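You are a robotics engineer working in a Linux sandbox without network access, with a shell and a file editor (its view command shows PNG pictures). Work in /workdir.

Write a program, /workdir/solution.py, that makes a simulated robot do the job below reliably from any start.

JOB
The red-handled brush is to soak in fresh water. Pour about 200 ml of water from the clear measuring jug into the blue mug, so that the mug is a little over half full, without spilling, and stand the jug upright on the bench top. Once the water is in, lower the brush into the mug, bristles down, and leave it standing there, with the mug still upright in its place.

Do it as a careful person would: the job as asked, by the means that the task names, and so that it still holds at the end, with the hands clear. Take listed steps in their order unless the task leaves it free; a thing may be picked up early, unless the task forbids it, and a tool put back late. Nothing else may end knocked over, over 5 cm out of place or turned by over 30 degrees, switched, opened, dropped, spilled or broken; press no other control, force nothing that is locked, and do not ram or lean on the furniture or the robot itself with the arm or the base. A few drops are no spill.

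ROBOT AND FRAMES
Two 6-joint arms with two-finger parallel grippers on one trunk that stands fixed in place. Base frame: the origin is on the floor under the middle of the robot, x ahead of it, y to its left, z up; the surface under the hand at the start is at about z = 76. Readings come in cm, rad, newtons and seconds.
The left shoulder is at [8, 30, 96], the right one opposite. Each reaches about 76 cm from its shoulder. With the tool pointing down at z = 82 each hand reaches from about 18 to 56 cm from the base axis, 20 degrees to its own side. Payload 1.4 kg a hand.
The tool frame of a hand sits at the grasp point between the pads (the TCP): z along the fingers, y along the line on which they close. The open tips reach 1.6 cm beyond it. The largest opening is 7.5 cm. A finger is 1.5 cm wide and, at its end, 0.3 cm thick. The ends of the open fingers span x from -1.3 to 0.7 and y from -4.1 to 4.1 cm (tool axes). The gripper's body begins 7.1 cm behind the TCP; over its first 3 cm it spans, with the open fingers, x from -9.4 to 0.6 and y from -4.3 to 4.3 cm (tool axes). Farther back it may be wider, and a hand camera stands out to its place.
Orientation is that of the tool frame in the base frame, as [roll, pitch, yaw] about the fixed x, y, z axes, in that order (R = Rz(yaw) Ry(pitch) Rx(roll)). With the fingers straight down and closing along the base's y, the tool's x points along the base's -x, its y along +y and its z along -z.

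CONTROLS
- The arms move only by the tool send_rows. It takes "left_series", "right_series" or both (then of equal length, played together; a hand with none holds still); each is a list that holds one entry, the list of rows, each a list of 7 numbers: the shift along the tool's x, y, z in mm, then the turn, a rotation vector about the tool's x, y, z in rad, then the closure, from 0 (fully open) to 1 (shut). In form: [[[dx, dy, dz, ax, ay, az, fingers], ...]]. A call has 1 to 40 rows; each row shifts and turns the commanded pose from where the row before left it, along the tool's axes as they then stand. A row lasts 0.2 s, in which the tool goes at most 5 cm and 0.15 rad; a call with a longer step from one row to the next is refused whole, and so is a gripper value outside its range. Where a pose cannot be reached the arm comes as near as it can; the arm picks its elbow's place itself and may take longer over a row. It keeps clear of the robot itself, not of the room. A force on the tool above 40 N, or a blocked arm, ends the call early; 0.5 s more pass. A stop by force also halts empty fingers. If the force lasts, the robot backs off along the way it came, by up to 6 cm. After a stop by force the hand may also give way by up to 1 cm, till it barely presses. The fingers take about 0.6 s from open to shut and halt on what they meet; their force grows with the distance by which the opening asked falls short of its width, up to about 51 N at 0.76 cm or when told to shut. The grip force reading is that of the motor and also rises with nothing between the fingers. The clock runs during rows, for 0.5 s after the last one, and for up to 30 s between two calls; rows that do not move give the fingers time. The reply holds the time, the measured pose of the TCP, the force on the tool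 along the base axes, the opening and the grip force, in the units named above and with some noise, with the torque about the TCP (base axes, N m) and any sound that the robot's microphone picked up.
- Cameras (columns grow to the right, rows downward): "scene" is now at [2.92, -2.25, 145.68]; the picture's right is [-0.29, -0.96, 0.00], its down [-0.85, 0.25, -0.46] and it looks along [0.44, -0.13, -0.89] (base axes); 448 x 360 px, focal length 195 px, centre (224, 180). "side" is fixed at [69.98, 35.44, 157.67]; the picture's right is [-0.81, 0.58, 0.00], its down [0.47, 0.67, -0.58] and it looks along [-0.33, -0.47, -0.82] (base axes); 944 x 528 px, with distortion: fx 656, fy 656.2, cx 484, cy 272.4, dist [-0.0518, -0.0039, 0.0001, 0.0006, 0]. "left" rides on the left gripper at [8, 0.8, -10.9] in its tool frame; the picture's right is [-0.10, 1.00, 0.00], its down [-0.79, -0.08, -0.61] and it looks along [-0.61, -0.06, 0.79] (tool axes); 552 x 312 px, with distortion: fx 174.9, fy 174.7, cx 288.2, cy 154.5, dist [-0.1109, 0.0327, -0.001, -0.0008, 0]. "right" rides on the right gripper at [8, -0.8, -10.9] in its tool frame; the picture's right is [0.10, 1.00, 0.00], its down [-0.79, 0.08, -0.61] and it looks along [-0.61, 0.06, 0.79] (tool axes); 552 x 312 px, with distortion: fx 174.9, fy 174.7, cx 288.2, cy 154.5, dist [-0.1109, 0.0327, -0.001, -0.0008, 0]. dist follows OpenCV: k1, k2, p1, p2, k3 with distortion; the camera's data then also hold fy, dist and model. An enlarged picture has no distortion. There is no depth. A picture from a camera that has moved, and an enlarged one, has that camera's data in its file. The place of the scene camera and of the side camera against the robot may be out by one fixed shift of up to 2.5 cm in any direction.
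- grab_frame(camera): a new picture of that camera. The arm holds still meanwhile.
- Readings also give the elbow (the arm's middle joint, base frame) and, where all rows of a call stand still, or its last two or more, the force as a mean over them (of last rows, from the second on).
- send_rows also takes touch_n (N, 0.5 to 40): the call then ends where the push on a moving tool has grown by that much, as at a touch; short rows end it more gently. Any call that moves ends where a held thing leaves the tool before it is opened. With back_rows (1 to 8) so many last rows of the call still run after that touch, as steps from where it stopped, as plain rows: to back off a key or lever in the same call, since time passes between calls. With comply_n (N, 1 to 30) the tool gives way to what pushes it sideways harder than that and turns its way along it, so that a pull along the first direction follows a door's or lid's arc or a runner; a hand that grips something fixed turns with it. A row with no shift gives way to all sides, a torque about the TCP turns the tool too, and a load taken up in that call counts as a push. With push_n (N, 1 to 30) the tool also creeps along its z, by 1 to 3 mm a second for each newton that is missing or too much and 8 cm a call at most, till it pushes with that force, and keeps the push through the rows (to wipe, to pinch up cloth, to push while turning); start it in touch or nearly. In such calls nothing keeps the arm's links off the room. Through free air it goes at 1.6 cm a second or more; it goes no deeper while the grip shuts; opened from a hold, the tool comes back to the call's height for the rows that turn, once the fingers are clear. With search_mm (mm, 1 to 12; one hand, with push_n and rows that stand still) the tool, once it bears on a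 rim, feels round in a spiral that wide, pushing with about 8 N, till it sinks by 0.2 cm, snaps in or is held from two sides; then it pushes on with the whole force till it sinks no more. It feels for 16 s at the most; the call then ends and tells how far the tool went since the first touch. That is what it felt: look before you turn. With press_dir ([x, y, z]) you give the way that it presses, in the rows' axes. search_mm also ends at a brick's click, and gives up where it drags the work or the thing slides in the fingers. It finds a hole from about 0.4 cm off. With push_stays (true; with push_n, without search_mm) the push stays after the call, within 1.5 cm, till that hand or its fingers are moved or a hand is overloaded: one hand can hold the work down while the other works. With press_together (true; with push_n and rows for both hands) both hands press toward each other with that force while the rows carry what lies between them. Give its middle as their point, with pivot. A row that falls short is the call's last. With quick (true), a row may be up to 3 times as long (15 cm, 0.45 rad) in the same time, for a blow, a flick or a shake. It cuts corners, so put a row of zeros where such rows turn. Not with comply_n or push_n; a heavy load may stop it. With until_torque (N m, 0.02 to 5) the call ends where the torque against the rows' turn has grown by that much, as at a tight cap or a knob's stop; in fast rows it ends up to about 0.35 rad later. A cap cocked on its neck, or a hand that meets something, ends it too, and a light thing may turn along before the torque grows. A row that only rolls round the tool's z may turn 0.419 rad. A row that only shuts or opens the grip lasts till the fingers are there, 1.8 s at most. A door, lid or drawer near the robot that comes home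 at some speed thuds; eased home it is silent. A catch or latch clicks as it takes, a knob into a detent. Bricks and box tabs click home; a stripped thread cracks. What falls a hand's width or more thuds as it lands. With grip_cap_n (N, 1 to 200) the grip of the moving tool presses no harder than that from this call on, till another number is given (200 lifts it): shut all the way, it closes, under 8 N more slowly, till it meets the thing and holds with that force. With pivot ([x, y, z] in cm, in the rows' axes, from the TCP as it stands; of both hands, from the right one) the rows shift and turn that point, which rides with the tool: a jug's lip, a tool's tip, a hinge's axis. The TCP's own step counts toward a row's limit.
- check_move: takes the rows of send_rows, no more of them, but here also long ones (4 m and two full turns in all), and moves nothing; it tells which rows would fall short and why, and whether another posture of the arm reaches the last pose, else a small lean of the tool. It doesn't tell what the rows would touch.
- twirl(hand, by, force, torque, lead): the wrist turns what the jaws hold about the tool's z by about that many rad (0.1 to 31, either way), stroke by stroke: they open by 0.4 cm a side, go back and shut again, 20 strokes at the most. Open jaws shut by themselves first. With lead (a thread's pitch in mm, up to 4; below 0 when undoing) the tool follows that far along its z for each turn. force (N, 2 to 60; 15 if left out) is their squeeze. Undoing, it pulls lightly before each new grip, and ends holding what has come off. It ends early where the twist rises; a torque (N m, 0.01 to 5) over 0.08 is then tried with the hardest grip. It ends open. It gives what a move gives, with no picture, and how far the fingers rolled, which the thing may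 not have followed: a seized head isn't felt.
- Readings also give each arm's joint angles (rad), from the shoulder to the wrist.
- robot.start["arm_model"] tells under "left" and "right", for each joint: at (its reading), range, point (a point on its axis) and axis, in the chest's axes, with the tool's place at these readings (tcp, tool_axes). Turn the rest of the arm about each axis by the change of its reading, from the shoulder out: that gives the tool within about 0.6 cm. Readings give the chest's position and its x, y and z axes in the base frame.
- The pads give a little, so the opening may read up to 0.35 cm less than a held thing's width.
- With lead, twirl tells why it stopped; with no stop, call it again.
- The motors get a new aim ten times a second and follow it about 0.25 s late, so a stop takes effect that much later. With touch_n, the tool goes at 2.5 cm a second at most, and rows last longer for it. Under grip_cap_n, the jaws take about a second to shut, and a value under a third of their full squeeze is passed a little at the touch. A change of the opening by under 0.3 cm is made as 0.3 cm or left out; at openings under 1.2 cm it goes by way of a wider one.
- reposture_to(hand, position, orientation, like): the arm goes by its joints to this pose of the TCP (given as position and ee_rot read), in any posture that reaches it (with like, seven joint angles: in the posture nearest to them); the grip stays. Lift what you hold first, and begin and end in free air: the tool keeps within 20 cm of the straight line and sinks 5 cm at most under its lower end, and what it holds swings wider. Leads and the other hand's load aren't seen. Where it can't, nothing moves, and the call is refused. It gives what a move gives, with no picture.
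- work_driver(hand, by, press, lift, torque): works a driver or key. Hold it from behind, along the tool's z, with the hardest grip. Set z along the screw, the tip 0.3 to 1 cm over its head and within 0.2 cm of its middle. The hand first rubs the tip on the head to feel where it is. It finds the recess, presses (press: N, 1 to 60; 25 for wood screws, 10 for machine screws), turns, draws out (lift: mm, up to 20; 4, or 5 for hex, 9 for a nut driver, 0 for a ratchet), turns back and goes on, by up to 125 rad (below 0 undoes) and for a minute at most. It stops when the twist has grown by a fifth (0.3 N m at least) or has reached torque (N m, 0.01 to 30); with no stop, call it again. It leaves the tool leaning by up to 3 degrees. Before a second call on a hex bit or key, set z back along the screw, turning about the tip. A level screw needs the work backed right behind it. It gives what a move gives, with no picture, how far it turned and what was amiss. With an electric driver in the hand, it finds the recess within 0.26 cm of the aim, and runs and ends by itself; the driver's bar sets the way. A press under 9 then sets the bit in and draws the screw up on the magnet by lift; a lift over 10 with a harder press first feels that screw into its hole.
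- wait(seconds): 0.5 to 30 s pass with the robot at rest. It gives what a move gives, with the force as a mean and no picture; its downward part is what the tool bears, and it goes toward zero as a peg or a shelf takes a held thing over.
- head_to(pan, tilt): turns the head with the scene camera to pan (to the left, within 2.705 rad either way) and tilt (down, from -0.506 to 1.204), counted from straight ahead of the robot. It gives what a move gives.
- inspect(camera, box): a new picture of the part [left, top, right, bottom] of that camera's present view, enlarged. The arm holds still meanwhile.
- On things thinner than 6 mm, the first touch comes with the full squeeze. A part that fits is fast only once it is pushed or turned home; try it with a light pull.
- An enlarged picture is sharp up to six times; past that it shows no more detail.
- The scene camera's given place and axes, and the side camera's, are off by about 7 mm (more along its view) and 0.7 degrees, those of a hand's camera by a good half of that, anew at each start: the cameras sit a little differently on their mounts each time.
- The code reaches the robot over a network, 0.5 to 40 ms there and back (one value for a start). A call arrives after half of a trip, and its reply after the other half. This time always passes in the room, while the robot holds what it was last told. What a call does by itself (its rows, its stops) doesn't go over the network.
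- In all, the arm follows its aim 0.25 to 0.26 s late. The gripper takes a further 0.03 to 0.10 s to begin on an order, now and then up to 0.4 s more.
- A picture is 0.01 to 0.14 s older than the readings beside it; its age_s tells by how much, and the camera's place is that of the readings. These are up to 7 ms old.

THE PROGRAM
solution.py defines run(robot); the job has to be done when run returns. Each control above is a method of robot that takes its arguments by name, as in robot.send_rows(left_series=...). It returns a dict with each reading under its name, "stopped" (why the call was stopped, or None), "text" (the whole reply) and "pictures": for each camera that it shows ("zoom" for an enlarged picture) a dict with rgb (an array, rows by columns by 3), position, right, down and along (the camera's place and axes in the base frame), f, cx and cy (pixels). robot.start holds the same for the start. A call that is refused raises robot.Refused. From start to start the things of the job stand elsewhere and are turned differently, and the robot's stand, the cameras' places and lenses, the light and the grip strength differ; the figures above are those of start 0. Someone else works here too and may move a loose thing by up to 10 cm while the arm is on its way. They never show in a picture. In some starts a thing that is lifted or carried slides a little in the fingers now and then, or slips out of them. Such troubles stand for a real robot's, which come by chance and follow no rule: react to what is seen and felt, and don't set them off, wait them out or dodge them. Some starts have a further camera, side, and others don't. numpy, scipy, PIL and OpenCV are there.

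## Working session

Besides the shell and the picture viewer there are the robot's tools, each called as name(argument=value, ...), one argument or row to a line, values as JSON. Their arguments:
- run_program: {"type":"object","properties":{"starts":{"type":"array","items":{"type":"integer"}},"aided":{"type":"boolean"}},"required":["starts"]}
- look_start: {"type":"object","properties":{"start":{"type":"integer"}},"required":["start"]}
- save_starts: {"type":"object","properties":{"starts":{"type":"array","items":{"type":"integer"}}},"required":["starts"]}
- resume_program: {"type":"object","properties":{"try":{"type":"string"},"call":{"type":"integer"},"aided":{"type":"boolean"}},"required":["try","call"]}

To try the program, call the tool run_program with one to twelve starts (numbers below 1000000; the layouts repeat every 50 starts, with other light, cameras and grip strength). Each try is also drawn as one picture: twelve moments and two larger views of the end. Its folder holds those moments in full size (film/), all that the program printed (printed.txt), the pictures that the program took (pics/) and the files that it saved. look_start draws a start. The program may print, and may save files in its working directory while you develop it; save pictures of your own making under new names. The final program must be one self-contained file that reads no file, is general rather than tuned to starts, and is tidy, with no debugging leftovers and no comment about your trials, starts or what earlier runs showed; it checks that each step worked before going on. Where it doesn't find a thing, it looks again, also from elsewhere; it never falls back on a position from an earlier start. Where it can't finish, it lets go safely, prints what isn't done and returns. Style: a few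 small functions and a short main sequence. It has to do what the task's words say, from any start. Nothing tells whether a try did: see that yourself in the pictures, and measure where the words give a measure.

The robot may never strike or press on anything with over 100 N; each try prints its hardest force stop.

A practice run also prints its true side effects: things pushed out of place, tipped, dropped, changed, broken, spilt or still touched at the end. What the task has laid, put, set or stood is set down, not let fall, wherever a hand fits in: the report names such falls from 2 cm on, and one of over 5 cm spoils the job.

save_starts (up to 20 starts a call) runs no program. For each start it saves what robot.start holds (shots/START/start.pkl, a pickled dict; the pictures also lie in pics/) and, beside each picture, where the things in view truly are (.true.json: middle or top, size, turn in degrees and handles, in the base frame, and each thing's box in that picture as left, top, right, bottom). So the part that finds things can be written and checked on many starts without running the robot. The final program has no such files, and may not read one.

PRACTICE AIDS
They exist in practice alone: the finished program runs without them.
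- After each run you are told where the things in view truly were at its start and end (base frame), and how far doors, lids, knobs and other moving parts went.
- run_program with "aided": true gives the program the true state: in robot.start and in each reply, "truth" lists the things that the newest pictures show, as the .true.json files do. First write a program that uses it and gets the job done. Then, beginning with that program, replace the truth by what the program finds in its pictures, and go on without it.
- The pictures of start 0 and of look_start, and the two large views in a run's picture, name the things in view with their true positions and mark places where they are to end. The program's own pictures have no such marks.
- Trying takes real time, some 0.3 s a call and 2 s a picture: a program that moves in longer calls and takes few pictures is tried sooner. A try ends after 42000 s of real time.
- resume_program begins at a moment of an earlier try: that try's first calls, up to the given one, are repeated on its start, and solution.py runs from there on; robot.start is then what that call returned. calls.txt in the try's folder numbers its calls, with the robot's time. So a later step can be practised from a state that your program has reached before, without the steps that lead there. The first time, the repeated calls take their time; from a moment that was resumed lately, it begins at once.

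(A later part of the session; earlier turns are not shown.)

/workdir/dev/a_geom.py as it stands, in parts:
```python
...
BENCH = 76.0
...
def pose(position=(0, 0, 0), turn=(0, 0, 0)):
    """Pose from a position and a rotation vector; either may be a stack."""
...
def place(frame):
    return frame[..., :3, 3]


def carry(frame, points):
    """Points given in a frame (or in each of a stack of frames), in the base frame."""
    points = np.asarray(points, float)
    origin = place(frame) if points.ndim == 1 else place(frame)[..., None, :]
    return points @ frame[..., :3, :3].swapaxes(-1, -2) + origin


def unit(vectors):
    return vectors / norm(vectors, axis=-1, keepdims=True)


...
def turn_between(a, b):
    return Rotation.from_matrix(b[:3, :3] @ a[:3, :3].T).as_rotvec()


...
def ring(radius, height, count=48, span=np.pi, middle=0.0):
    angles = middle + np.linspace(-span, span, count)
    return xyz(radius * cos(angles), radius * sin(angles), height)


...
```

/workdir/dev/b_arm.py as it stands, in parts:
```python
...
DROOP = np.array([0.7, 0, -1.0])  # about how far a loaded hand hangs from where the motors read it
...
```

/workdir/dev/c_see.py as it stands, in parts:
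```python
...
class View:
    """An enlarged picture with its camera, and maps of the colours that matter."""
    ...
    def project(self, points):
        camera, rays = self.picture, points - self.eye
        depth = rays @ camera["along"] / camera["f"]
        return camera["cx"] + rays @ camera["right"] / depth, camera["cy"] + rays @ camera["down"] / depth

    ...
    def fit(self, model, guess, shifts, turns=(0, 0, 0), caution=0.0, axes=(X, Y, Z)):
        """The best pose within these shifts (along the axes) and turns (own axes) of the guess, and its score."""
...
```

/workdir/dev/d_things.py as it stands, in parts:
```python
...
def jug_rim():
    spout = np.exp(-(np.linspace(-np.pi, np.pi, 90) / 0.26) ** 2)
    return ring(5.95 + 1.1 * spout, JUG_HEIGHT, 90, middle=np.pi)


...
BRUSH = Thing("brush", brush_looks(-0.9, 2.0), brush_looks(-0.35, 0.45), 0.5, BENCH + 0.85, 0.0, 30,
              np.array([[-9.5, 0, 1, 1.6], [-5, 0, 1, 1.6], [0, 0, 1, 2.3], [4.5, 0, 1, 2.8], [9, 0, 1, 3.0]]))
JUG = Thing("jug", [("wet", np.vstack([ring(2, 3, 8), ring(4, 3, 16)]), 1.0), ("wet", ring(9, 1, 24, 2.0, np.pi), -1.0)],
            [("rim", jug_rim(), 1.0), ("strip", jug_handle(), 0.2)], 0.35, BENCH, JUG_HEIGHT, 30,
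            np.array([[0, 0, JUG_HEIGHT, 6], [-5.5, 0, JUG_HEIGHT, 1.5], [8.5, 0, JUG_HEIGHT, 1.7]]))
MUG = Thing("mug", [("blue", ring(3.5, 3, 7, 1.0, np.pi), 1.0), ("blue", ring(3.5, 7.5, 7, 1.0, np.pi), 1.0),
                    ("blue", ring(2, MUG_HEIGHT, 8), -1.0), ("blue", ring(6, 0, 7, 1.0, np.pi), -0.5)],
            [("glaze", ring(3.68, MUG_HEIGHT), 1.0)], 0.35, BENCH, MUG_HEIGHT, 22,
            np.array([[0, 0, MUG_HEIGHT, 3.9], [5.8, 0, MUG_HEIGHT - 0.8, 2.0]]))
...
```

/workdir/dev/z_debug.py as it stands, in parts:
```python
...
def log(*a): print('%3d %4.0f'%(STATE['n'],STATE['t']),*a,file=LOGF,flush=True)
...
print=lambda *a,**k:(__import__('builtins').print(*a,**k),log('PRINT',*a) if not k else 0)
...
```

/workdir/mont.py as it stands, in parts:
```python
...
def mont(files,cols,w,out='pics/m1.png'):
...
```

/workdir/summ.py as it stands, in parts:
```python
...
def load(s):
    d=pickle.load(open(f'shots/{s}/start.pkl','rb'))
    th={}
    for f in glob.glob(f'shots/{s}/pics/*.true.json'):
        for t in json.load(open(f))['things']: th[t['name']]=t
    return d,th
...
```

```bash
cd /workdir; cut -c1-200 runs/032_start21/log.txt | head -40; for s in 25 26 28 32; do echo "== $s"; grep -E "offset|depth|across| ml |down err|TROUBLE|STOP|MOVED|END|level|TEXT|shift" runs/032_start$s/log.txt | cut -c1-170; done
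```

```text
 18   32 offset [-2.7  0.  -0.6]
 20   32 check mug s0.77 (57.9 -2.2 76.0 -85) true-est pt [ 0.2  0.3 -0. ] rot [ 0. -0.  0.] tilt 0
 22   32 check jug s0.60 (60.8 -23.7 76.0 -105) true-est pt [ 0.   0.9 -0.1] rot [-0. -0. -0.] tilt 0
 22   32 level 6.85
 23   32 mug 0 ml t 31.7 
 23   32 pour plan side1/15 110
 27   41 confirm jug s0.37 share 1.08 true-est pt [ 0.   0.9 -0.1]
 30   44 confirm jug s0.32 share 1.03 true-est pt [ 0.   0.9 -0.1]
 32   47 held jug side1/15 w0.97 err [0.1 0.4 0. ] true-est pt [ 0.   0.8 -0.5] rot [ 0. -3.  1.] tilt 2
 37   52 held jug side1/15 w0.95 err [0.1 0.  0.3] true-est pt [-0.4  0.6 -1. ] rot [ 2. -3.  1.] tilt 4
 48   60 confirm mug s0.53 share 1.00 true-est pt [ 0.2  0.3 -0. ]
 49   60 inhand s0.34 w0.95 tilt 2.3 lead 6.1 err [ 0.1 -0.1  0.1] true-est pt [-2.5  0.7 -0.2] rot [ 6. -3.  7.] tilt 6 rel [  3.3 -10.9   6.2]
 71   76 inhand s0.46 w0.95 tilt 34.4 lead 7.7 err [-0. -0.  0.] true-est pt [-0.4  0.5 -0.1] rot [-3. -2.  1.] tilt 37 rel [-1.  -1.8  9. ]
 73   76 across s0.77 [-1.4 -0.7 -0.9]
 73   76 depth s0.70 share 1.00 [ 1.2  0.2 -0.1] true-est pt [-1.6  0.3  0. ] rot [-3. -2.  1.] tilt 37
 74   76 confirm mug s0.53 share 1.00 true-est pt [ 0.2  0.3 -0. ]
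 84   84 mug 0 ml t 83.7 tilt 55.8 lip [-3.  -0.8  4.8] err [-0.2 -0.1  0. ] lead 6.3
 86   84 mug 0 ml t 84.5 tilt 57.8 lip [-2.9 -0.8  4.7] err [-0.1 -0.1  0.3] lead 6.8
 88   85 mug 101 ml t 85.4 tilt 59.7 lip [-3.  -0.9  4.4] err [-0.  -0.1  0.4] lead 6.0
 90   86 mug 152 ml t 86.3 tilt 60.9 lip [-2.8 -0.8  4.2] err [-0.  -0.1  0.4] lead 5.6
 92   87 mug 194 ml t 87.3 tilt 62.1 lip [-2.6 -0.7  3.9] err [-0.1 -0.1  0.3] lead 5.0
113  115 check mug s0.80 (57.8 -2.3 76.0 -85) true-est pt [ 0.2  0.3 -0. ] rot [ 0. -0.  0.] tilt 0
115  115 check jug s0.62 (61.4 -25.0 76.0 -99) true-est pt [ 0.   0.9 -0.1] rot [-0. -0. -0.] tilt 0
115  115 level 4.55
116  115 mug 209 ml t 115.2 
116  115 PRINT The mug holds about 209 ml and the jug stands on the bench.
118  115 check mug s0.80 (57.8 -2.2 76.0 -85) true-est pt [ 0.2  0.3 -0. ] rot [ 0. -0.  0.] tilt 0
120  115 check jug s0.61 (61.4 -24.9 76.0 -98) true-est pt [ 0.1  0.9 -0.1] rot [-0. -0. -1.] tilt 0
122  115 check brush s0.83 (41.3 22.7 76.8 -89) true-est pt [ 1.1 -1.2 -0. ] rot [-0. -0. -0.] tilt 0
126  127 confirm brush s0.61 share 0.96 true-est pt [ 1.1 -1.2 -0. ]
129  130 confirm brush s0.67 share 0.85 true-est pt [ 1.1 -1.2 -0. ]
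131  134 held brush x-6 a-10 +1 w2.98 err [ 0.1  0.  -0.1] true-est pt [-0.7 -1.1  0.1] rot [ 0. -0. -1.] tilt 0
133  137 held brush x-6 a-10 +1 w2.98 err [-0.1 -0.  -0. ] true-est pt [-0.9 -1.   0. ] rot [ 0. -0. -2.] tilt 0
136  145 confirm mug s0.55 share 1.00 true-est pt [ 0.2  0.3 -0. ]
141  149 across s0.54 [-0.3 -0.4 -1.5]
141  149 inhand s0.54 w2.98 tilt 87.3 lead 0.6 err [-0.1 -0.  -0.2] true-est pt [0.5 0.6 0. ] rot [-0. -0. -2.] tilt 89 rel [0.1 0.7 3. ]
141  149 depth s0.93 share 1.00 [ 0.4 -0.  -0.2] true-est pt [0.1 0.6 0.3] rot [-0. -0. -2.] tilt 89
146  152 across s0.54 [-0.2 -0.4 -1.5]
146  152 inhand s0.51 w2.98 tilt 89.2 lead 1.9 err [0.  0.  0.2] true-est pt [ 0.6  0.1 -0.2] rot [-0.  1. -0.] tilt 91 rel [0.  0.1 2.8]
146  152 depth s0.99 share 1.00 [ 0.5 -0.  -0.4] true-est pt [0.1 0.2 0.2] rot [-0.  1. -0.] tilt 91
== 25
 18   32 offset [ 1.4  0.1 -2.6]
 22   32 level 6.85
 23   32 mug 0 ml t 31.8 
 23   32 shift right rim-84/38 [-7.9 -4.9  0. ] -60
 50   73 level 6.90
 51   73 mug 0 ml t 73.3 
 94  112 across s0.73 [1.4 0.2 1.6]
 94  112 depth s0.67 share 1.00 [-1.1 -0.1  0.6] true-est pt [0.4 0.2 0.3] rot [-0.  2.  2.] tilt 35
106  120 mug 0 ml t 120.4 tilt 52.0 lip [0.5 0.1 3.7] err [0.  0.  0.2] lead 7.9
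108  121 mug 0 ml t 121.3 tilt 53.9 lip [0.6 0.1 3.3] err [-0.1 -0.  -0.2] lead 6.4
110  122 mug 47 ml t 122.2 tilt 56.2 lip [ 0.3 -0.   3.2] err [-0.  -0.  -0.1] lead 7.5
112  123 mug 73 ml t 123.1 tilt 57.1 lip [0.6 0.2 3.5] err [0.1 0.1 0. ] lead 7.4
114  124 mug 100 ml t 124.0 tilt 59.1 lip [0.5 0.3 3.3] err [-0.  0.  0.] lead 6.5
116  125 mug 135 ml t 124.9 tilt 60.9 lip [0.8 0.4 3.6] err [0.  0.1 0.2] lead 6.0
118  126 mug 182 ml t 126.0 tilt 62.0 lip [0.5 0.2 3.4] err [0. 0. 0.] lead 5.3
132  148 level 4.65
133  148 mug 202 ml t 147.5 
133  148 PRINT The mug holds about 202 ml and the jug stands on the bench.
139  148 shift left x-4 a15 +1 [-5.4  0.2  0. ] 84
146  161 TROUBLE in confirm the brush is no longer where it was s0.00 share 0.79
159  173 shift left x-6 a30 +1 [-8.  -6.9  0. ] 84
204  249 across s0.50 [-0.1  0.2  0.4]
204  249 depth s0.84 share 1.00 [-1.4  0.1  1. ] true-est pt [ 0.6 -0.3 -0.1] rot [-0.  3. -1.] tilt 92
209  252 across s0.49 [-0.1  0.2  0.4]
209  252 depth s0.95 share 1.00 [-1.   0.   0.9] true-est pt [ 0.3 -0.1 -0. ] rot [-0.  3. -1.] tilt 93
212  257    down err [ 0. -0.  0.] z 100.4 {'mug': [50.8, 1.8, 80.7], 'dusting brush': [49.0, 1.4, 94.5]}
213  262    down err [ 0.1 -0.1  0.6] z 92.9 {'mug': [50.8, 1.8, 80.7], 'dusting brush': [49.1, 1.3, 87.7]}
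221  273 END lead 6.1 {'jug': ([57.0, -20.1, 83.2], 0), 'mug': ([50.8, 1.8, 80.7], 0), 'brush': ([46.9, 2.9, 86.9], 115)}
== 26
 18   32 offset [ 0.7  0.1 -2.1]
 22   32 level 6.75
 23   32 mug 0 ml t 31.5 
 73   78 across s0.79 [ 0.2  0.5 -0.7]
 73   78 depth s0.54 share 1.00 [-1.  -0.2  0.3] true-est pt [0.6 0.  0.4] rot [-0.  1.  1.] tilt 34
 84   85 mug 0 ml t 85.4 tilt 52.8 lip [ 0.5 -0.1  4.1] err [ 0.  -0.   0.1] lead 6.7
 86   86 mug 0 ml t 86.3 tilt 53.9 lip [ 0.4 -0.   4.3] err [0.1 0.  0. ] lead 6.6
 88   87 mug 0 ml t 87.1 tilt 56.2 lip [ 0.4 -0.   3.8] err [ 0.1  0.  -0.2] lead 6.4
 90   88 mug 0 ml t 88.0 tilt 58.0 lip [0.3 0.  3.9] err [ 0.   0.1 -0.1] lead 5.9
 92   89 mug 112 ml t 88.8 tilt 59.3 lip [ 0.5 -0.   4. ] err [ 0.1  0.1 -0.1] lead 5.6
 94   90 mug 136 ml t 89.7 tilt 60.3 lip [0.6 0.1 4.5] err [0.1 0.  0.3] lead 5.2
 96   91 mug 177 ml t 90.7 tilt 61.7 lip [ 0.4 -0.   4.3] err [ 0.1 -0.   0.3] lead 5.0
 98   92 mug 215 ml t 91.8 tilt 62.3 lip [ 0.4 -0.   4.3] err [0.  0.  0.2] lead 4.5
115  119 level 4.20
116  119 mug 222 ml t 118.7 
116  119 PRINT The mug holds about 222 ml and the jug stands on the bench.
141  149 across s0.64 [0.2 0.2 1.3]
141  149 depth s0.83 share 1.00 [-1.5 -0.   1.1] true-est pt [ 0.1 -0.2 -0.1] rot [ 0.  0. -0.] tilt 89
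142  151    down err [ 0.1 -0.  -0.1] z 102.5 {'mug': [67.2, 6.1, 80.7], 'dusting brush': [67.6, 4.5, 98.8]}
146  152 across s0.53 [0.2 0.2 1.3]
146  152 depth s0.79 share 1.00 [-1.1 -0.1  1. ] true-est pt [ 0.3 -0.2  0.1] rot [-0.  2. -1.] tilt 92
147  153    down err [-0.  -0.   0.3] z 101.4 {'mug': [67.2, 6.1, 80.7], 'dusting brush': [67.4, 4.5, 98.1]}
149  157    down err [-0.1 -0.   0.1] z 98.2 {'mug': [67.2, 6.1, 80.7], 'dusting brush': [67.4, 4.5, 94.8]}
150  161    down err [ 0.  -0.   0.6] z 90.7 {'mug': [67.2, 6.1, 80.7], 'dusting brush': [67.4, 4.5, 87.8]}
158  174 END lead 5.3 {'jug': ([48.0, -17.0, 83.2], 0), 'mug': ([67.2, 6.1, 80.7], 0), 'brush': ([65.6, 5.8, 86.9], 114)}
== 28
 18   31 offset [-0.3 -1.4 -1.2]
 22   31 level 6.90
 23   31 mug 0 ml t 31.4 
 23   31 shift right rim138/25 [-3.7 -2.9  0. ] -108
 47   71 level 6.85
 48   71 mug 0 ml t 70.7 
 96  113 across s0.81 [ 0.1  0.4 -0.8]
 96  113 depth s0.71 share 1.00 [-0.9 -0.2  0.1] true-est pt [0.2 0.1 0.2] rot [0. 0. 1.] tilt 34
107  120 mug 0 ml t 120.0 tilt 53.8 lip [0.8 0.2 3.9] err [-0.  -0.   0.1] lead 6.8
109  121 mug 0 ml t 120.8 tilt 55.0 lip [0.3 0.2 3.7] err [-0.1  0.  -0.1] lead 6.7
111  122 mug 0 ml t 121.7 tilt 56.9 lip [0.5 0.3 3.8] err [-0.1 -0.  -0. ] lead 6.3
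113  122 mug 89 ml t 122.5 tilt 58.9 lip [0.5 0.2 3.5] err [-0.2 -0.  -0.3] lead 6.3
115  123 mug 127 ml t 123.3 tilt 60.0 lip [0.4 0.3 3.9] err [-0.1  0.1  0. ] lead 6.0
117  124 mug 174 ml t 124.4 tilt 61.8 lip [0.5 0.3 3.9] err [-0.1  0.1  0.1] lead 5.3
119  125 mug 202 ml t 125.4 tilt 61.9 lip [0.6 0.2 3.9] err [-0.1 -0.1 -0. ] lead 4.8
133  148 level 4.35
134  148 mug 219 ml t 147.7 
134  148 PRINT The mug holds about 219 ml and the jug stands on the bench.
140  148 shift left x-6 a30 +1 [-5.   0.7  0. ] 72
178  212 STOPPED stopped in row 6 (left hand): the held thing left the tool; the commanded pose is now the measured one
211  258 across s0.53 [-0.3  0.1 -0.4]
211  258 depth s0.99 share 1.00 [-0.5 -0.   0.6] true-est pt [-0.1  0.  -0.1] rot [-0.  0.  1.] tilt 88
216  260 across s0.45 [-0.4  0.1 -0.4]
216  260 depth s0.99 share 1.00 [-0.5 -0.   0.6] true-est pt [ 0.1 -0.2 -0.1] rot [0. 2. 2.] tilt 92
219  265    down err [ 0.  -0.   0.2] z 101.4 {'mug': [59.0, 1.3, 80.7], 'dusting brush': [58.3, 0.3, 94.6]}
220  270    down err [ 0.2 -0.1  0.8] z 93.9 {'mug': [59.0, 1.3, 80.7], 'dusting brush': [58.6, 0.1, 87.8]}
228  281 END lead 5.9 {'jug': ([53.4, -23.2, 83.2], 0), 'mug': ([59.0, 1.3, 80.7], 0), 'brush': ([56.0, 1.4, 86.9], 115)}
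== 32
 18   32 offset [-1.6 -1.4 -1.8]
 22   32 level 6.90
 23   32 mug 0 ml t 31.6 
 78   81 across s0.82 [-0.   0.4 -1.2]
 78   81 depth s0.51 share 1.00 [-0.6  0.3  1.2] true-est pt [-0.2 -0.1  0. ] rot [-4.  2.  4.] tilt 33
 90   89 mug 0 ml t 88.8 tilt 50.8 lip [ 0.1 -0.9  3.8] err [-0.1  0.1  0.3] lead 6.7
 92   90 mug 0 ml t 89.7 tilt 52.9 lip [-0.3 -1.   3.5] err [-0.1  0.1  0.1] lead 6.6
 94   90 mug 0 ml t 90.5 tilt 53.9 lip [-0.5 -0.9  3.3] err [-0.1  0.1 -0.2] lead 7.3
 96   91 mug 0 ml t 91.3 tilt 55.9 lip [-0.7 -1.   3.5] err [-0.1  0.1 -0. ] lead 6.1
 98   92 mug 0 ml t 92.2 tilt 56.9 lip [-0.7 -0.9  3.5] err [-0.1  0.2 -0.1] lead 6.0
100   93 mug 106 ml t 93.0 tilt 57.8 lip [-0.4 -1.   3.6] err [-0.1  0.  -0.1] lead 6.0
102   94 mug 118 ml t 93.9 tilt 59.8 lip [ 0.1 -1.   3.7] err [-0.   0.1  0.1] lead 5.5
104   95 mug 149 ml t 94.7 tilt 61.0 lip [-0.6 -1.1  3.9] err [-0.1  0.1  0.3] lead 5.4
106   96 mug 187 ml t 95.7 tilt 61.8 lip [-0.4 -1.1  3.8] err [-0.   0.1  0.2] lead 4.8
124  123 level 4.60
125  123 mug 201 ml t 122.6 
125  123 PRINT The mug holds about 201 ml and the jug stands on the bench.
143  144 STOPPED stopped in row 7 (left hand): the held thing left the tool; the commanded pose is now the measured one
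167  174 STOPPED stopped in row 9 (left hand): the held thing left the tool; the commanded pose is now the measured one
202  218 across s0.65 [ 0.2 -0.7 -1.3]
202  218 depth s0.77 share 1.00 [-1.8  0.   1.3] true-est pt [0.1 0.1 0.1] rot [-0. -2.  0.] tilt 89
207  221 across s0.56 [ 0.2 -0.7 -1.3]
207  221 depth s0.90 share 1.00 [-1.2 -0.1  1.3] true-est pt [ 0.3  0.2 -0.1] rot [ 0.  1. -1.] tilt 89
210  226    down err [-0.   0.  -0.3] z 97.6 {'mug': [66.4, 2.3, 80.7], 'dusting brush': [65.1, 1.1, 94.2]}
211  231    down err [0.  0.  0.5] z 90.1 {'mug': [66.4, 2.3, 80.7], 'dusting brush': [65.4, 1.0, 87.8]}
219  243 END lead 5.3 {'jug': ([44.1, -14.4, 83.2], 0), 'mug': ([66.5, 2.3, 80.7], 0), 'brush': ([63.3, 2.5, 86.9], 114)}
```

```bash
cd /workdir; cat tv14.py; cat tv10.py | head -30; cat mont.py
```

```text
from tv13 import *
S={}
_f=View.fit
def fit(*a,**k):
    r=_f(*a,**k); S['s']=r[1]; return r
View.fit=fit
class E(Eyes):
    def __init__(s,p): s.p=p; s.arms=[A,B]; s.robot=s
    def zoom(s,*a): return s.p
    def grab_frame(s,camera): return {'pictures':{camera:None}}
class A: balls=lambda:np.zeros((0,4))
class B: name='x'
for r in sys.argv[1:]:
    r='runs/'+r; D=pickle.load(open(r+'/data.pkl','rb')); V={v[0]:v for v in pickle.load(open(r+'/views.pkl','rb'))}
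    L=[l.split() for l in open(r+'/log.txt')]; hn=[int(l[0]) for l in L if l[2:3]==['inhand']]; an=[int(l[0]) for l in L if l[2:3]==['across']]
    for (f,p,mug),n in zip(cases([r]),an):
        d=D[hn.index(n if n in hn else n-2)]; br=abs(d['hold'][2,3])<3; pt=[11,0,0] if br else JUG_LIP
        v=E(p).look_across(A,mug); sm=S['s']; h=View(d['view'],d['offset'],d['target'],d.get('balls',())); rim=jug_rim(); out=0.25*(unit(rim*[1,1,0])+Z)
        class AR: pose=d['pose']; grip=Grip(d['hold'],0,0,0,0)
        fr,s1=in_hand(AR,h,BRUSH.fine,2.8,[.1,.6,.05]) if br else in_hand(AR,h,[("rim", rim, 0.7), ("wall", rim - out, 0.3), ("wall", rim + out, -0.3)], 1.8, [0.22,0.26,0.24]); g=fr
        if v: g=set_depth(h,v,bristle_edges(fr,v.eye) if br else [("rim", rim[rim[:, 0] < 0], 1.0)],fr)
        dm=place(d['M'])-place(mug); ray=carry(fr,pt)-h.eye; ray/=norm(ray); e0=carry(d['T'],pt)-carry(fr,pt)-dm
        print(r[5:],'brush' if br else 'jug  ','%.2f %.2f %.2f'%(s1,sm,S['s']),'%5.1f'%(e0@ray),(carry(d['T'],pt)-carry(g,pt)-dm).round(1),deg(turn_between(g,d['T'])@g[:3,:3]).round(0))
import pickle,sys
exec(''.join(open('dev/'+f).read() for f in 'a_geom.py b_arm.py c_see.py d_things.py e_handle.py f_pour.py g_brush.py'.split()))
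from mont import mont
np.set_printoptions(precision=2,suppress=True,linewidth=200); deg=np.degrees
if __name__=='__main__':
  ims=[]
  for r,ns in (('025_start49',(62,64,74,87,89)),('025_start27',(40,52,55,65,67,121,125,127,136,157))):
    V={v[0]:v for v in pickle.load(open(f'runs/{r}/views.pkl','rb'))}
    for n in ns:
        a=V[n][3]['rgb']; h,w=a.shape[:2]; ims.append(a[h//2-130:h//2+70,w//2-100:w//2+120])
  mont(ims,5,300)
import sys,glob
from PIL import Image
def mont(files,cols,w,out='pics/m1.png'):
    ims=[Image.open(f).convert('RGB') if isinstance(f,str) else Image.fromarray(f) for f in files]
    ims=[i.resize((w,round(i.height*w/i.width)),Image.LANCZOS) for i in ims]
    rows=[ims[i:i+cols] for i in range(0,len(ims),cols)]
    W=Image.new('RGB',(w*cols,sum(max(i.height for i in r) for r in rows))); y=0
    for r in rows:
        for k,i in enumerate(r): W.paste(i,(k*w,y))
        y+=max(i.height for i in r)
    W.save('/workdir/'+out)
if __name__=='__main__': mont(sys.argv[3:],int(sys.argv[1]),int(sys.argv[2]))
```

```bash
cd /workdir; cat > tv17.py <<'E'
from tv10 import *
r='runs/'+sys.argv[1]; D=pickle.load(open(r+'/data.pkl','rb')); V={v[0]:v for v in pickle.load(open(r+'/views.pkl','rb'))}
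d=[d for d in D if 'across' in d][0]
def draw(pic,eye,items):
    v=View(pic,eye-pic['position'],place(d['M'])); a=cv2.resize(pic['rgb'],None,fx=2,fy=2,interpolation=cv2.INTER_CUBIC)
    for pts,c in items:
        for p in np.transpose(v.project(pts)): cv2.circle(a,np.int32(p*2+.5),1,c,-1)
    return a
rim=jug_rim(); it=[(carry(d['T'],rim),(0,255,0)),(carry(d['frame'],rim),(255,0,0)),(carry(d['M'],ring(3.9,9.5)),(0,255,0))]
ims=[draw(d['across'],d['eye'],it),draw(d['hview'],d['head'],it)]
for n in sys.argv[2:]: ims.append(V[int(n)][3]['rgb'])
mont(ims,2,760)
print(d['eye'],d['across']['position'],d['head'])
E
python tv17.py 032_start21 84 88
```

```text
[ 21.27  44.09 104.27] [ 22.69  44.82 105.19] [  2.32  -0.01 146.8 ]
```

View /workdir/pics/m1.png

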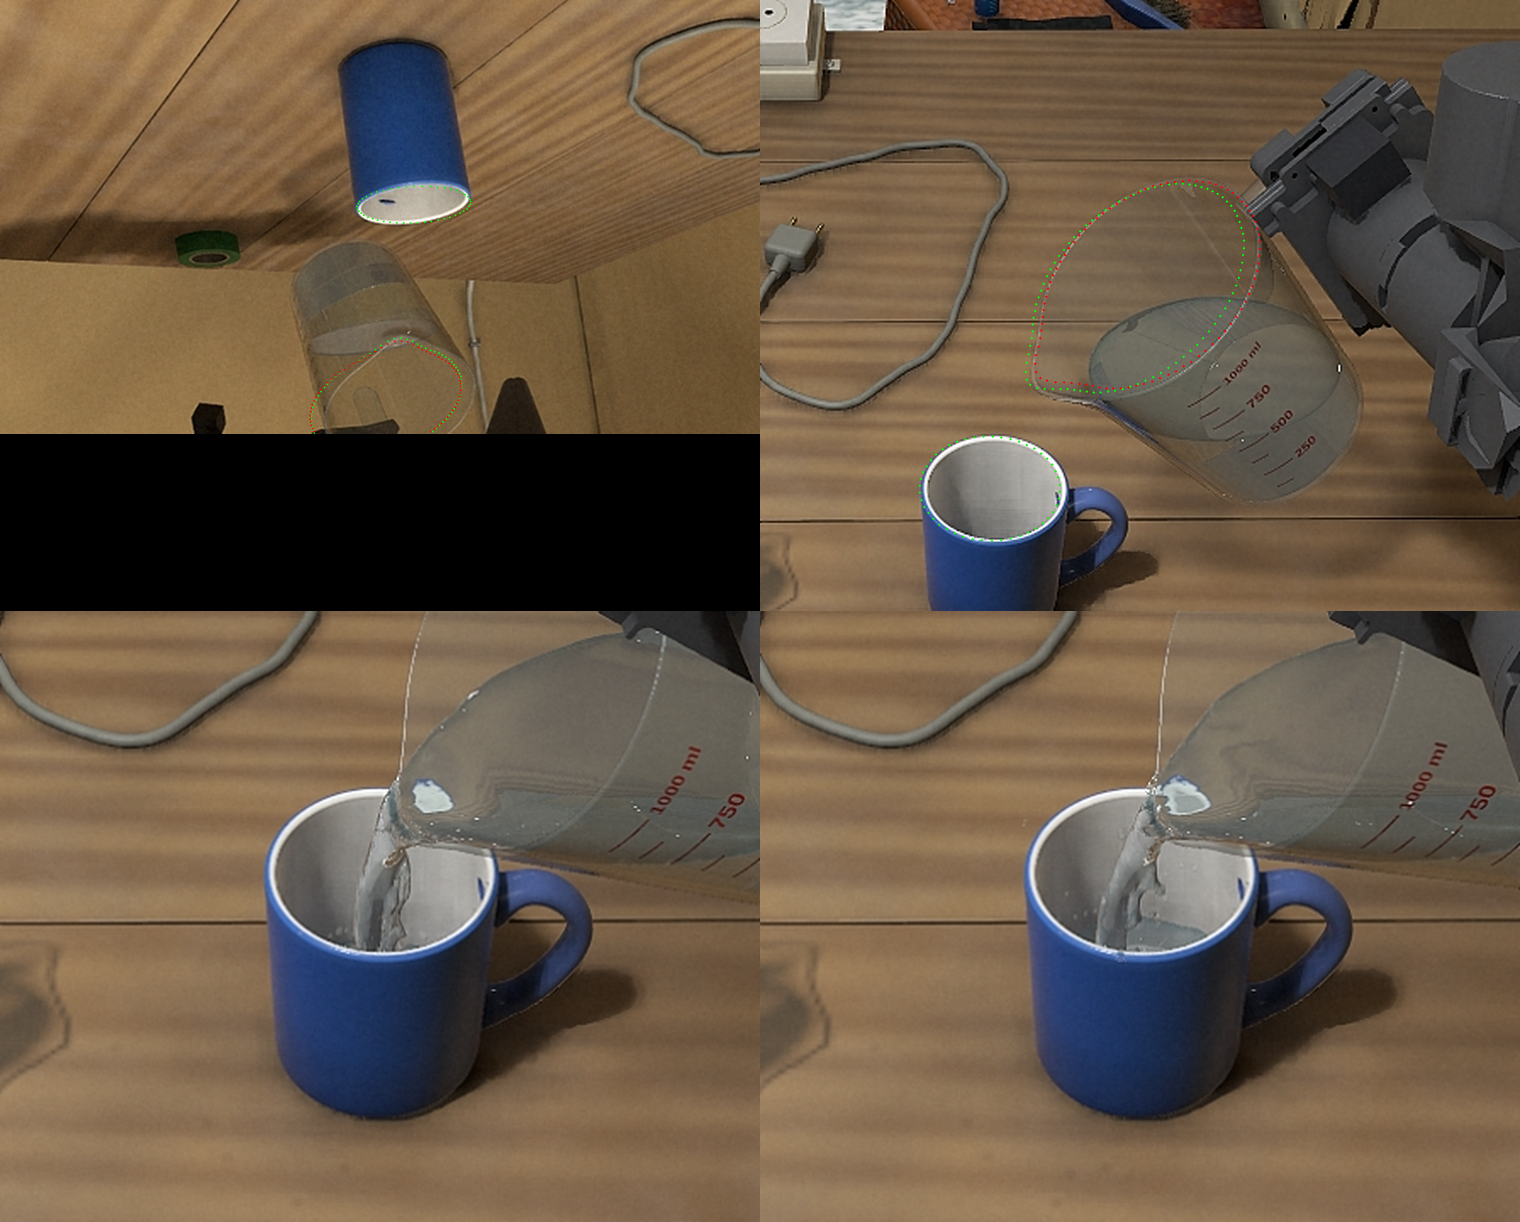

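```bash
cd /workdir; grep -h inhand runs/032_start*/log.txt | grep -v "tilt [89]" | cut -c1-160; cat > tv18.py <<'E'
from tv10 import *
r='runs/'+sys.argv[1]; D=pickle.load(open(r+'/data.pkl','rb'))
ims=[]
for d in D[:2]:
    h=View(d['view'],d['offset'],d['target']); rim=jug_rim(); out=0.25*(unit(rim*[1,1,0])+Z)
    a=cv2.resize(d['view']['rgb'],None,fx=2,fy=2,interpolation=cv2.INTER_CUBIC); b=a.copy()
    fr=d['pose']@inv(d['est'])
    nom=pose(DROOP)@d['pose']@inv(d['hold'])
    for P,c in((fr,(255,0,0)),(nom,(0,0,255))):
        for p in np.transpose(h.project(carry(P,rim))): cv2.circle(b,np.int32(p*2+.5),1,c,-1)
    print(deg(turn_between(nom,fr)@nom[:3,:3]),place(fr@d['hold'])-place(nom@d['hold']))
    m=cv2.resize(np.uint8(np.dstack([h.maps['rim']]*3)*255),None,fx=2,fy=2)
    H,W=a.shape[:2]; s=np.s_[H//2-230:H//2+230,W//2-230:W//2+230]
    ims+=[a[s],b[s],m[s]]
mont(ims,3,520)
E
python tv18.py 032_start21
```

```text
 79  106 inhand s0.40 w0.92 tilt 5.2 lead 7.9 err [0.2 0.2 1. ] true-est pt [-0.2  0.2 -0.7] rot [-0.  0. -2.] tilt 5 rel [  0.7 -11.    6.5]
101  123 inhand s0.34 w0.92 tilt 34.7 lead 7.0 err [ 0.  -0.  -0.2] true-est pt [-0.9 -0.3 -0.1] rot [-1.  1.  2.] tilt 34 rel [ 0.6 -0.7  5.9]
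 93  128 inhand s0.43 w0.98 tilt 1.1 lead 6.6 err [0.3 0.2 0.7] true-est pt [-0.6  0.1  0.8] rot [1. 1. 1.] tilt 1 rel [  2.2 -11.7   7.5]
115  144 inhand s0.47 w0.98 tilt 33.3 lead 6.2 err [0.  0.  0.3] true-est pt [-0.5  0.2  0.6] rot [-0.  0.  1.] tilt 33 rel [ 0.6 -1.5  8.1]
 49   60 inhand s0.34 w0.95 tilt 2.3 lead 6.1 err [ 0.1 -0.1  0.1] true-est pt [-2.5  0.7 -0.2] rot [ 6. -3.  7.] tilt 6 rel [  3.3 -10.9   6.2]
 71   76 inhand s0.46 w0.95 tilt 34.4 lead 7.7 err [-0. -0.  0.] true-est pt [-0.4  0.5 -0.1] rot [-3. -2.  1.] tilt 37 rel [-1.  -1.8  9. ]
 67   94 inhand s0.41 w0.92 tilt 3.3 lead 6.8 err [-0.   0.1  0.1] true-est pt [-0.9  0.5  0.2] rot [2. 1. 1.] tilt 3 rel [  3.5 -11.3   6.5]
 89  111 inhand s0.52 w0.92 tilt 34.2 lead 7.7 err [0.1 0.  0.1] true-est pt [-0.1  0.5 -0.1] rot [-1.  0. -1.] tilt 34 rel [-0.6 -1.1  6.3]
 70   96 inhand s0.41 w0.96 tilt 1.1 lead 5.3 err [0.1 0.2 0.4] true-est pt [-0.6 -0.3  0.6] rot [ 2. -1.  1.] tilt 2 rel [  5.1 -11.    7.9]
 92  112 inhand s0.57 w0.96 tilt 36.9 lead 6.4 err [0.1 0.  0.2] true-est pt [-1.  -0.   0.8] rot [1. 2. 2.] tilt 35 rel [-0.1 -1.5  6.8]
 49   62 inhand s0.42 w0.98 tilt 1.8 lead 7.5 err [0.  0.2 0.3] true-est pt [-1.  -0.2  0.8] rot [3. 0. 2.] tilt 1 rel [ -0.3 -11.5   7.4]
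 71   78 inhand s0.41 w0.98 tilt 34.8 lead 7.3 err [ 0.1 -0.1  0.2] true-est pt [-0.3 -0.1  0.7] rot [-0.  1.  1.] tilt 34 rel [-0.6 -1.1  7.7]
 72   97 inhand s0.41 w0.96 tilt 2.2 lead 6.2 err [0.2 0.1 0.4] true-est pt [-0.6 -0.1  0.3] rot [-0. -0.  0.] tilt 2 rel [  3.  -11.1   7.3]
 94  113 inhand s0.43 w0.96 tilt 34.5 lead 7.3 err [-0.  -0.1 -0.2] true-est pt [-0.7 -0.1  0.3] rot [0. 0. 1.] tilt 34 rel [-0.6 -1.5  6.7]
 54   65 inhand s0.38 w0.98 tilt 1.2 lead 7.2 err [0.1 0.1 0.3] true-est pt [-0.5  0.3  0.7] rot [0. 1. 1.] tilt 1 rel [  0.7 -11.6   7.4]
 76   81 inhand s0.37 w0.98 tilt 34.9 lead 8.1 err [-0.   0.2  0.2] true-est pt [-0.8  0.1  1.3] rot [-4.  2.  4.] tilt 33 rel [ 0.1 -1.4  7.8]
[-2.15 -1.38 -5.65] [-0.4  -0.5   0.05]
[-3.67 -1.98  0.1 ] [ 0.07 -0.33  0.28]
```

View /workdir/pics/m1.png

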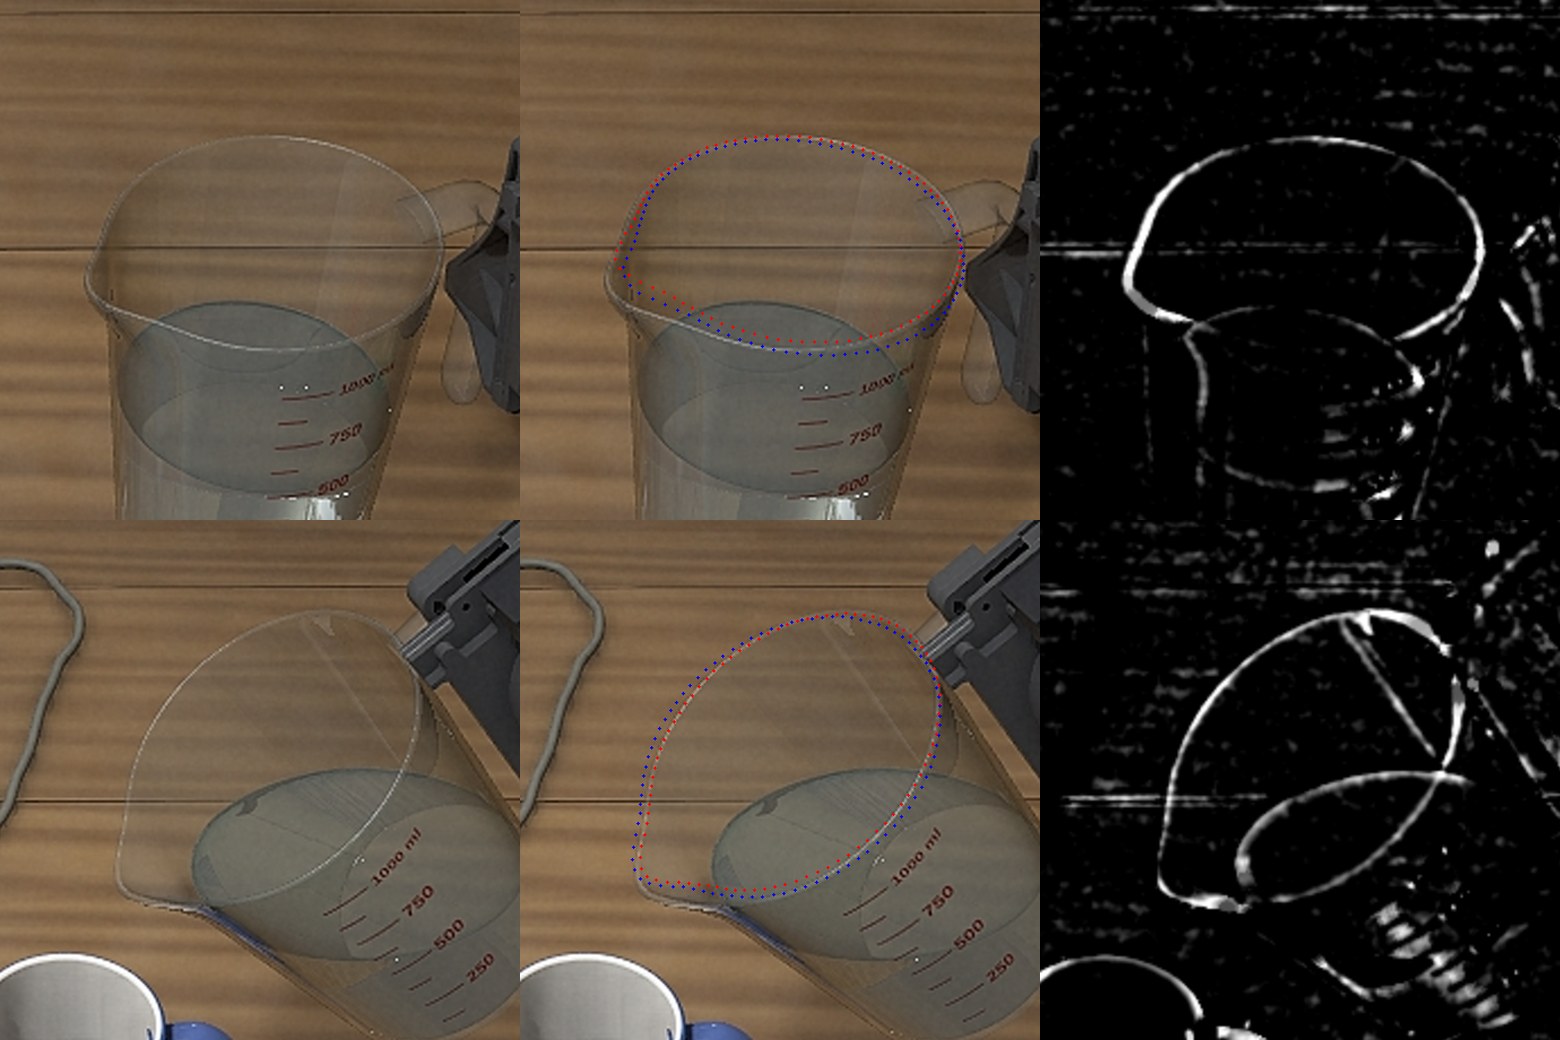

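```bash
cd /workdir; cat > tv19.py <<'E'
from tv10 import *
import glob,re
res=[]
for r in sorted(glob.glob('runs/030_*')+glob.glob('runs/032_*')):
    V={v[0]:v for v in pickle.load(open(r+'/views.pkl','rb'))}; first={}; ds={'jug':[],'mug':[]}
    for l in open(r+'/log.txt'):
        m=re.match(r'\s*(\d+)\s+\d+ check (\w+) s\S+ \((.*?)\) true-est pt \[(.*?)\]',l)
        if not m: continue
        n,name,p,e=int(m[1]),m[2],np.array(m[3].split(),float),np.array(m[4].split(),float)
        _,off,(tg,sz),pic=V[n]; v=View(pic,off,tg); th={'jug':JUG,'mug':MUG,'brush':BRUSH}[name]
        fr=pose(p[:3],rad(p[3])*Z); first.setdefault(name,(carry(fr,th.top*Z),e,v.eye))
        if name!='brush' and len(ds[name])<3:
            f2,s=v.fit(th.fine,fr,[.5,.5,6],[0,0,.1*(name=='jug')],axes=v.axes); ds[name].append((place(f2)[2]-BENCH,s))
    eye=first['jug'][2]; ray=np.array([46,0,102.])-eye
    dz=ds['jug'][0][0]; delta=-dz*ray/ray[2]
    out=[]
    for name,(p,e,_) in first.items():
        q=eye+delta+(p-eye)*(p[2]-eye[2]-delta[2])/(p-eye)[2]; out.append((e[:2],(p+e-q)[:2]))
    res.append(out)
    print(r[5:],off.round(1),'jug dz',np.round([a for a,_ in ds['jug']],1),'s%.2f'%ds['jug'][0][1],'mug dz',np.round([a for a,_ in ds['mug']],1),'|',*[f'{a.round(1)}>{b.round(1)}' for a,b in out])
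a=np.array(res); print(np.sqrt((a**2).mean(0)),abs(a).max(0),a.mean(0))
E
python tv19.py
```

```text
030_start12 [-3.4  1.5 -0.3] jug dz [1.3 1.2 1.3] s0.63 mug dz [2.3 2.4 2.4] | [-0.6 -0.3]>[-0.6 -0.3] [-0.   0.3]>[-0.1 -0.2] [-1.5 -0.4]>[-1.8 -0.1]
030_start14 [-1.4 -0.3 -0.4] jug dz [0.2 0.3 0.2] s0.62 mug dz [1.2 1.2 1.2] | [ 0.2 -0.1]>[ 0.2 -0.1] [-0.3  0.1]>[-0.4  0. ] [0.3 0.2]>[0.2 0.3]
030_start15 [-1.6  0.5 -1.3] jug dz [ 0.1 -0.  -0. ] s0.65 mug dz [1.  1.  0.9] | [ 0.1 -0. ]>[0.1 0. ] [-0.3  0.3]>[-0.3  0.3] [-0.1  0.3]>[-0.1  0.3]
030_start19 [-1.4  1.1 -0. ] jug dz [0.1 0.2 0.2] s0.64 mug dz [1.4 1.4 1.4] | [0.3 0. ]>[ 0.3 -0. ] [0.2 0.1]>[0.2 0.1] [ 0.2 -0.2]>[ 0.2 -0.2]
030_start22 [ 0.4 -0.9 -2.1] jug dz [-1.  -0.8 -1. ] s0.56 mug dz [0.7 0.6 0.6] | [0.2 0. ]>[ 0.2 -0. ] [ 0.5 -0. ]>[0.4 0.4] [-0.4  0.3]>[-0.2  0.1]
030_start31 [-0.3  0.6  0.2] jug dz [1.3 1.1 1. ] s0.54 mug dz [2.8 2.8 2.8] | [-0.6 -0.3]>[-0.7 -0.1] [-0.7  0.4]>[-0.6 -0. ] [ 0.4 -1.2]>[-0.2 -1. ]
030_start39 [ 0.1 -0.4 -1.7] jug dz [-1.2 -1.1 -1. ] s0.48 mug dz [-0.1 -0.1 -0.1] | [ 0.4 -0.2]>[ 0.4 -0.4] [-0.1 -0.3]>[-0.1  0.2] [0.5 0.7]>[1.  0.4]
030_start40 [-0.1  1.5 -1.4] jug dz [-1.3 -1.3 -1. ] s0.64 mug dz [-0.4 -0.4 -0.2] | [0.2 0.2]>[0.4 0.1] [ 0.3 -0. ]>[0.4 0.3] [0.4 0.1]>[ 0.6 -0.3]
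030_start42 [-0.8  1.   0.7] jug dz [0.2 0.4 0.3] s0.47 mug dz [1.8 1.8 1.8] | [-0.5  0.1]>[-0.5  0.1] [0.4 0.5]>[0.4 0.4] [ 0.5 -0.8]>[ 0.5 -0.8]
030_start7 [-1.3  0.4 -1.2] jug dz [-0.2 -0.2  0. ] s0.58 mug dz [1.9 2.  2. ] | [-0.7 -0.1]>[-0.7 -0.1] [0.4 0.1]>[0.4 0.2] [ 0.  -0.8]>[ 0.1 -0.8]
032_start18 [-1.8 -0.4 -0.7] jug dz [1.4 1.4 1.4] s0.52 mug dz [2.8 2.7 2.8] | [-0.9 -0.6]>[-0.7 -0.3] [-0.6  0.5]>[-0.6 -0. ] [0. 0.]>[-0.4  0.4]
032_start20 [-1.  1. -2.] jug dz [-1.3 -1.1 -0.9] s0.50 mug dz [0.4 0.3 0.4] | [-0.1 -0. ]>[-0.  -0.1] [-1.2 -4.9]>[-0.9 -4.3] [-0.5  0.1]>[-0.2 -0.3]
032_start21 [-2.7  0.  -0.6] jug dz [1.4 1.4 1.4] s0.59 mug dz [2.3 2.3 2.3] | [0.2 0.3]>[0.1 0.3] [0.  0.9]>[0.1 0.3] [ 1.1 -1.2]>[ 0.5 -0.8]
032_start23 [-0.4 -0.4 -1.5] jug dz [-0.   0.1 -0. ] s0.53 mug dz [1.1 1.1 1.2] | [-0.1  0.1]>[-0.1  0.1] [-0.3  0.5]>[-0.3  0.5] [-0.2  0.4]>[-0.2  0.4]
032_start25 [ 1.4  0.1 -2.6] jug dz [-2.  -1.8 -1.9] s0.63 mug dz [-0.7 -0.9 -0.7] | [-0.3 -0.1]>[ 0.1 -0.2] [ 0.1 -0.3]>[-0.2  0.2] [-0.4  0.4]>[ 0.1 -0.3]
032_start26 [ 0.7  0.1 -2.1] jug dz [-1.2 -1.2 -1.1] s0.61 mug dz [-0.  -0.1 -0.1] | [ 0.3 -0.4]>[ 0.2 -0.5] [ 0.1 -0. ]>[0.3 0.4] [-0.4  0.1]>[ 0.1 -0.1]
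032_start28 [-0.3 -1.4 -1.2] jug dz [-0.4 -0.3 -0.4] s0.56 mug dz [1.1 0.9 0.9] | [-0.  -0.4]>[ 0.  -0.4] [-0.6  0.2]>[-0.6  0.4] [0.  0.1]>[ 0.1 -0. ]
032_start32 [-1.6 -1.4 -1.8] jug dz [-0.3 -0.4 -0.4] s0.65 mug dz [0.9 0.9 0.8] | [ 0.1 -0.1]>[ 0.1 -0.1] [ 0.4 -0.1]>[ 0.5 -0. ] [ 0.1 -0.4]>[ 0.2 -0.5]
[[[0.4  0.25]
  [0.39 0.23]]

 [[0.46 1.21]
  [0.43 1.06]]

 [[0.54 0.56]
  [0.57 0.48]]] [[[0.9  0.6 ]
  [0.75 0.5 ]]

 [[1.2  4.9 ]
  [0.92 4.35]]

 [[1.5  1.2 ]
  [1.81 1.03]]] [[[-0.1  -0.11]
  [-0.08 -0.12]]

 [[-0.09 -0.09]
  [-0.07 -0.06]]

 [[-0.   -0.13]
  [ 0.03 -0.17]]]
```

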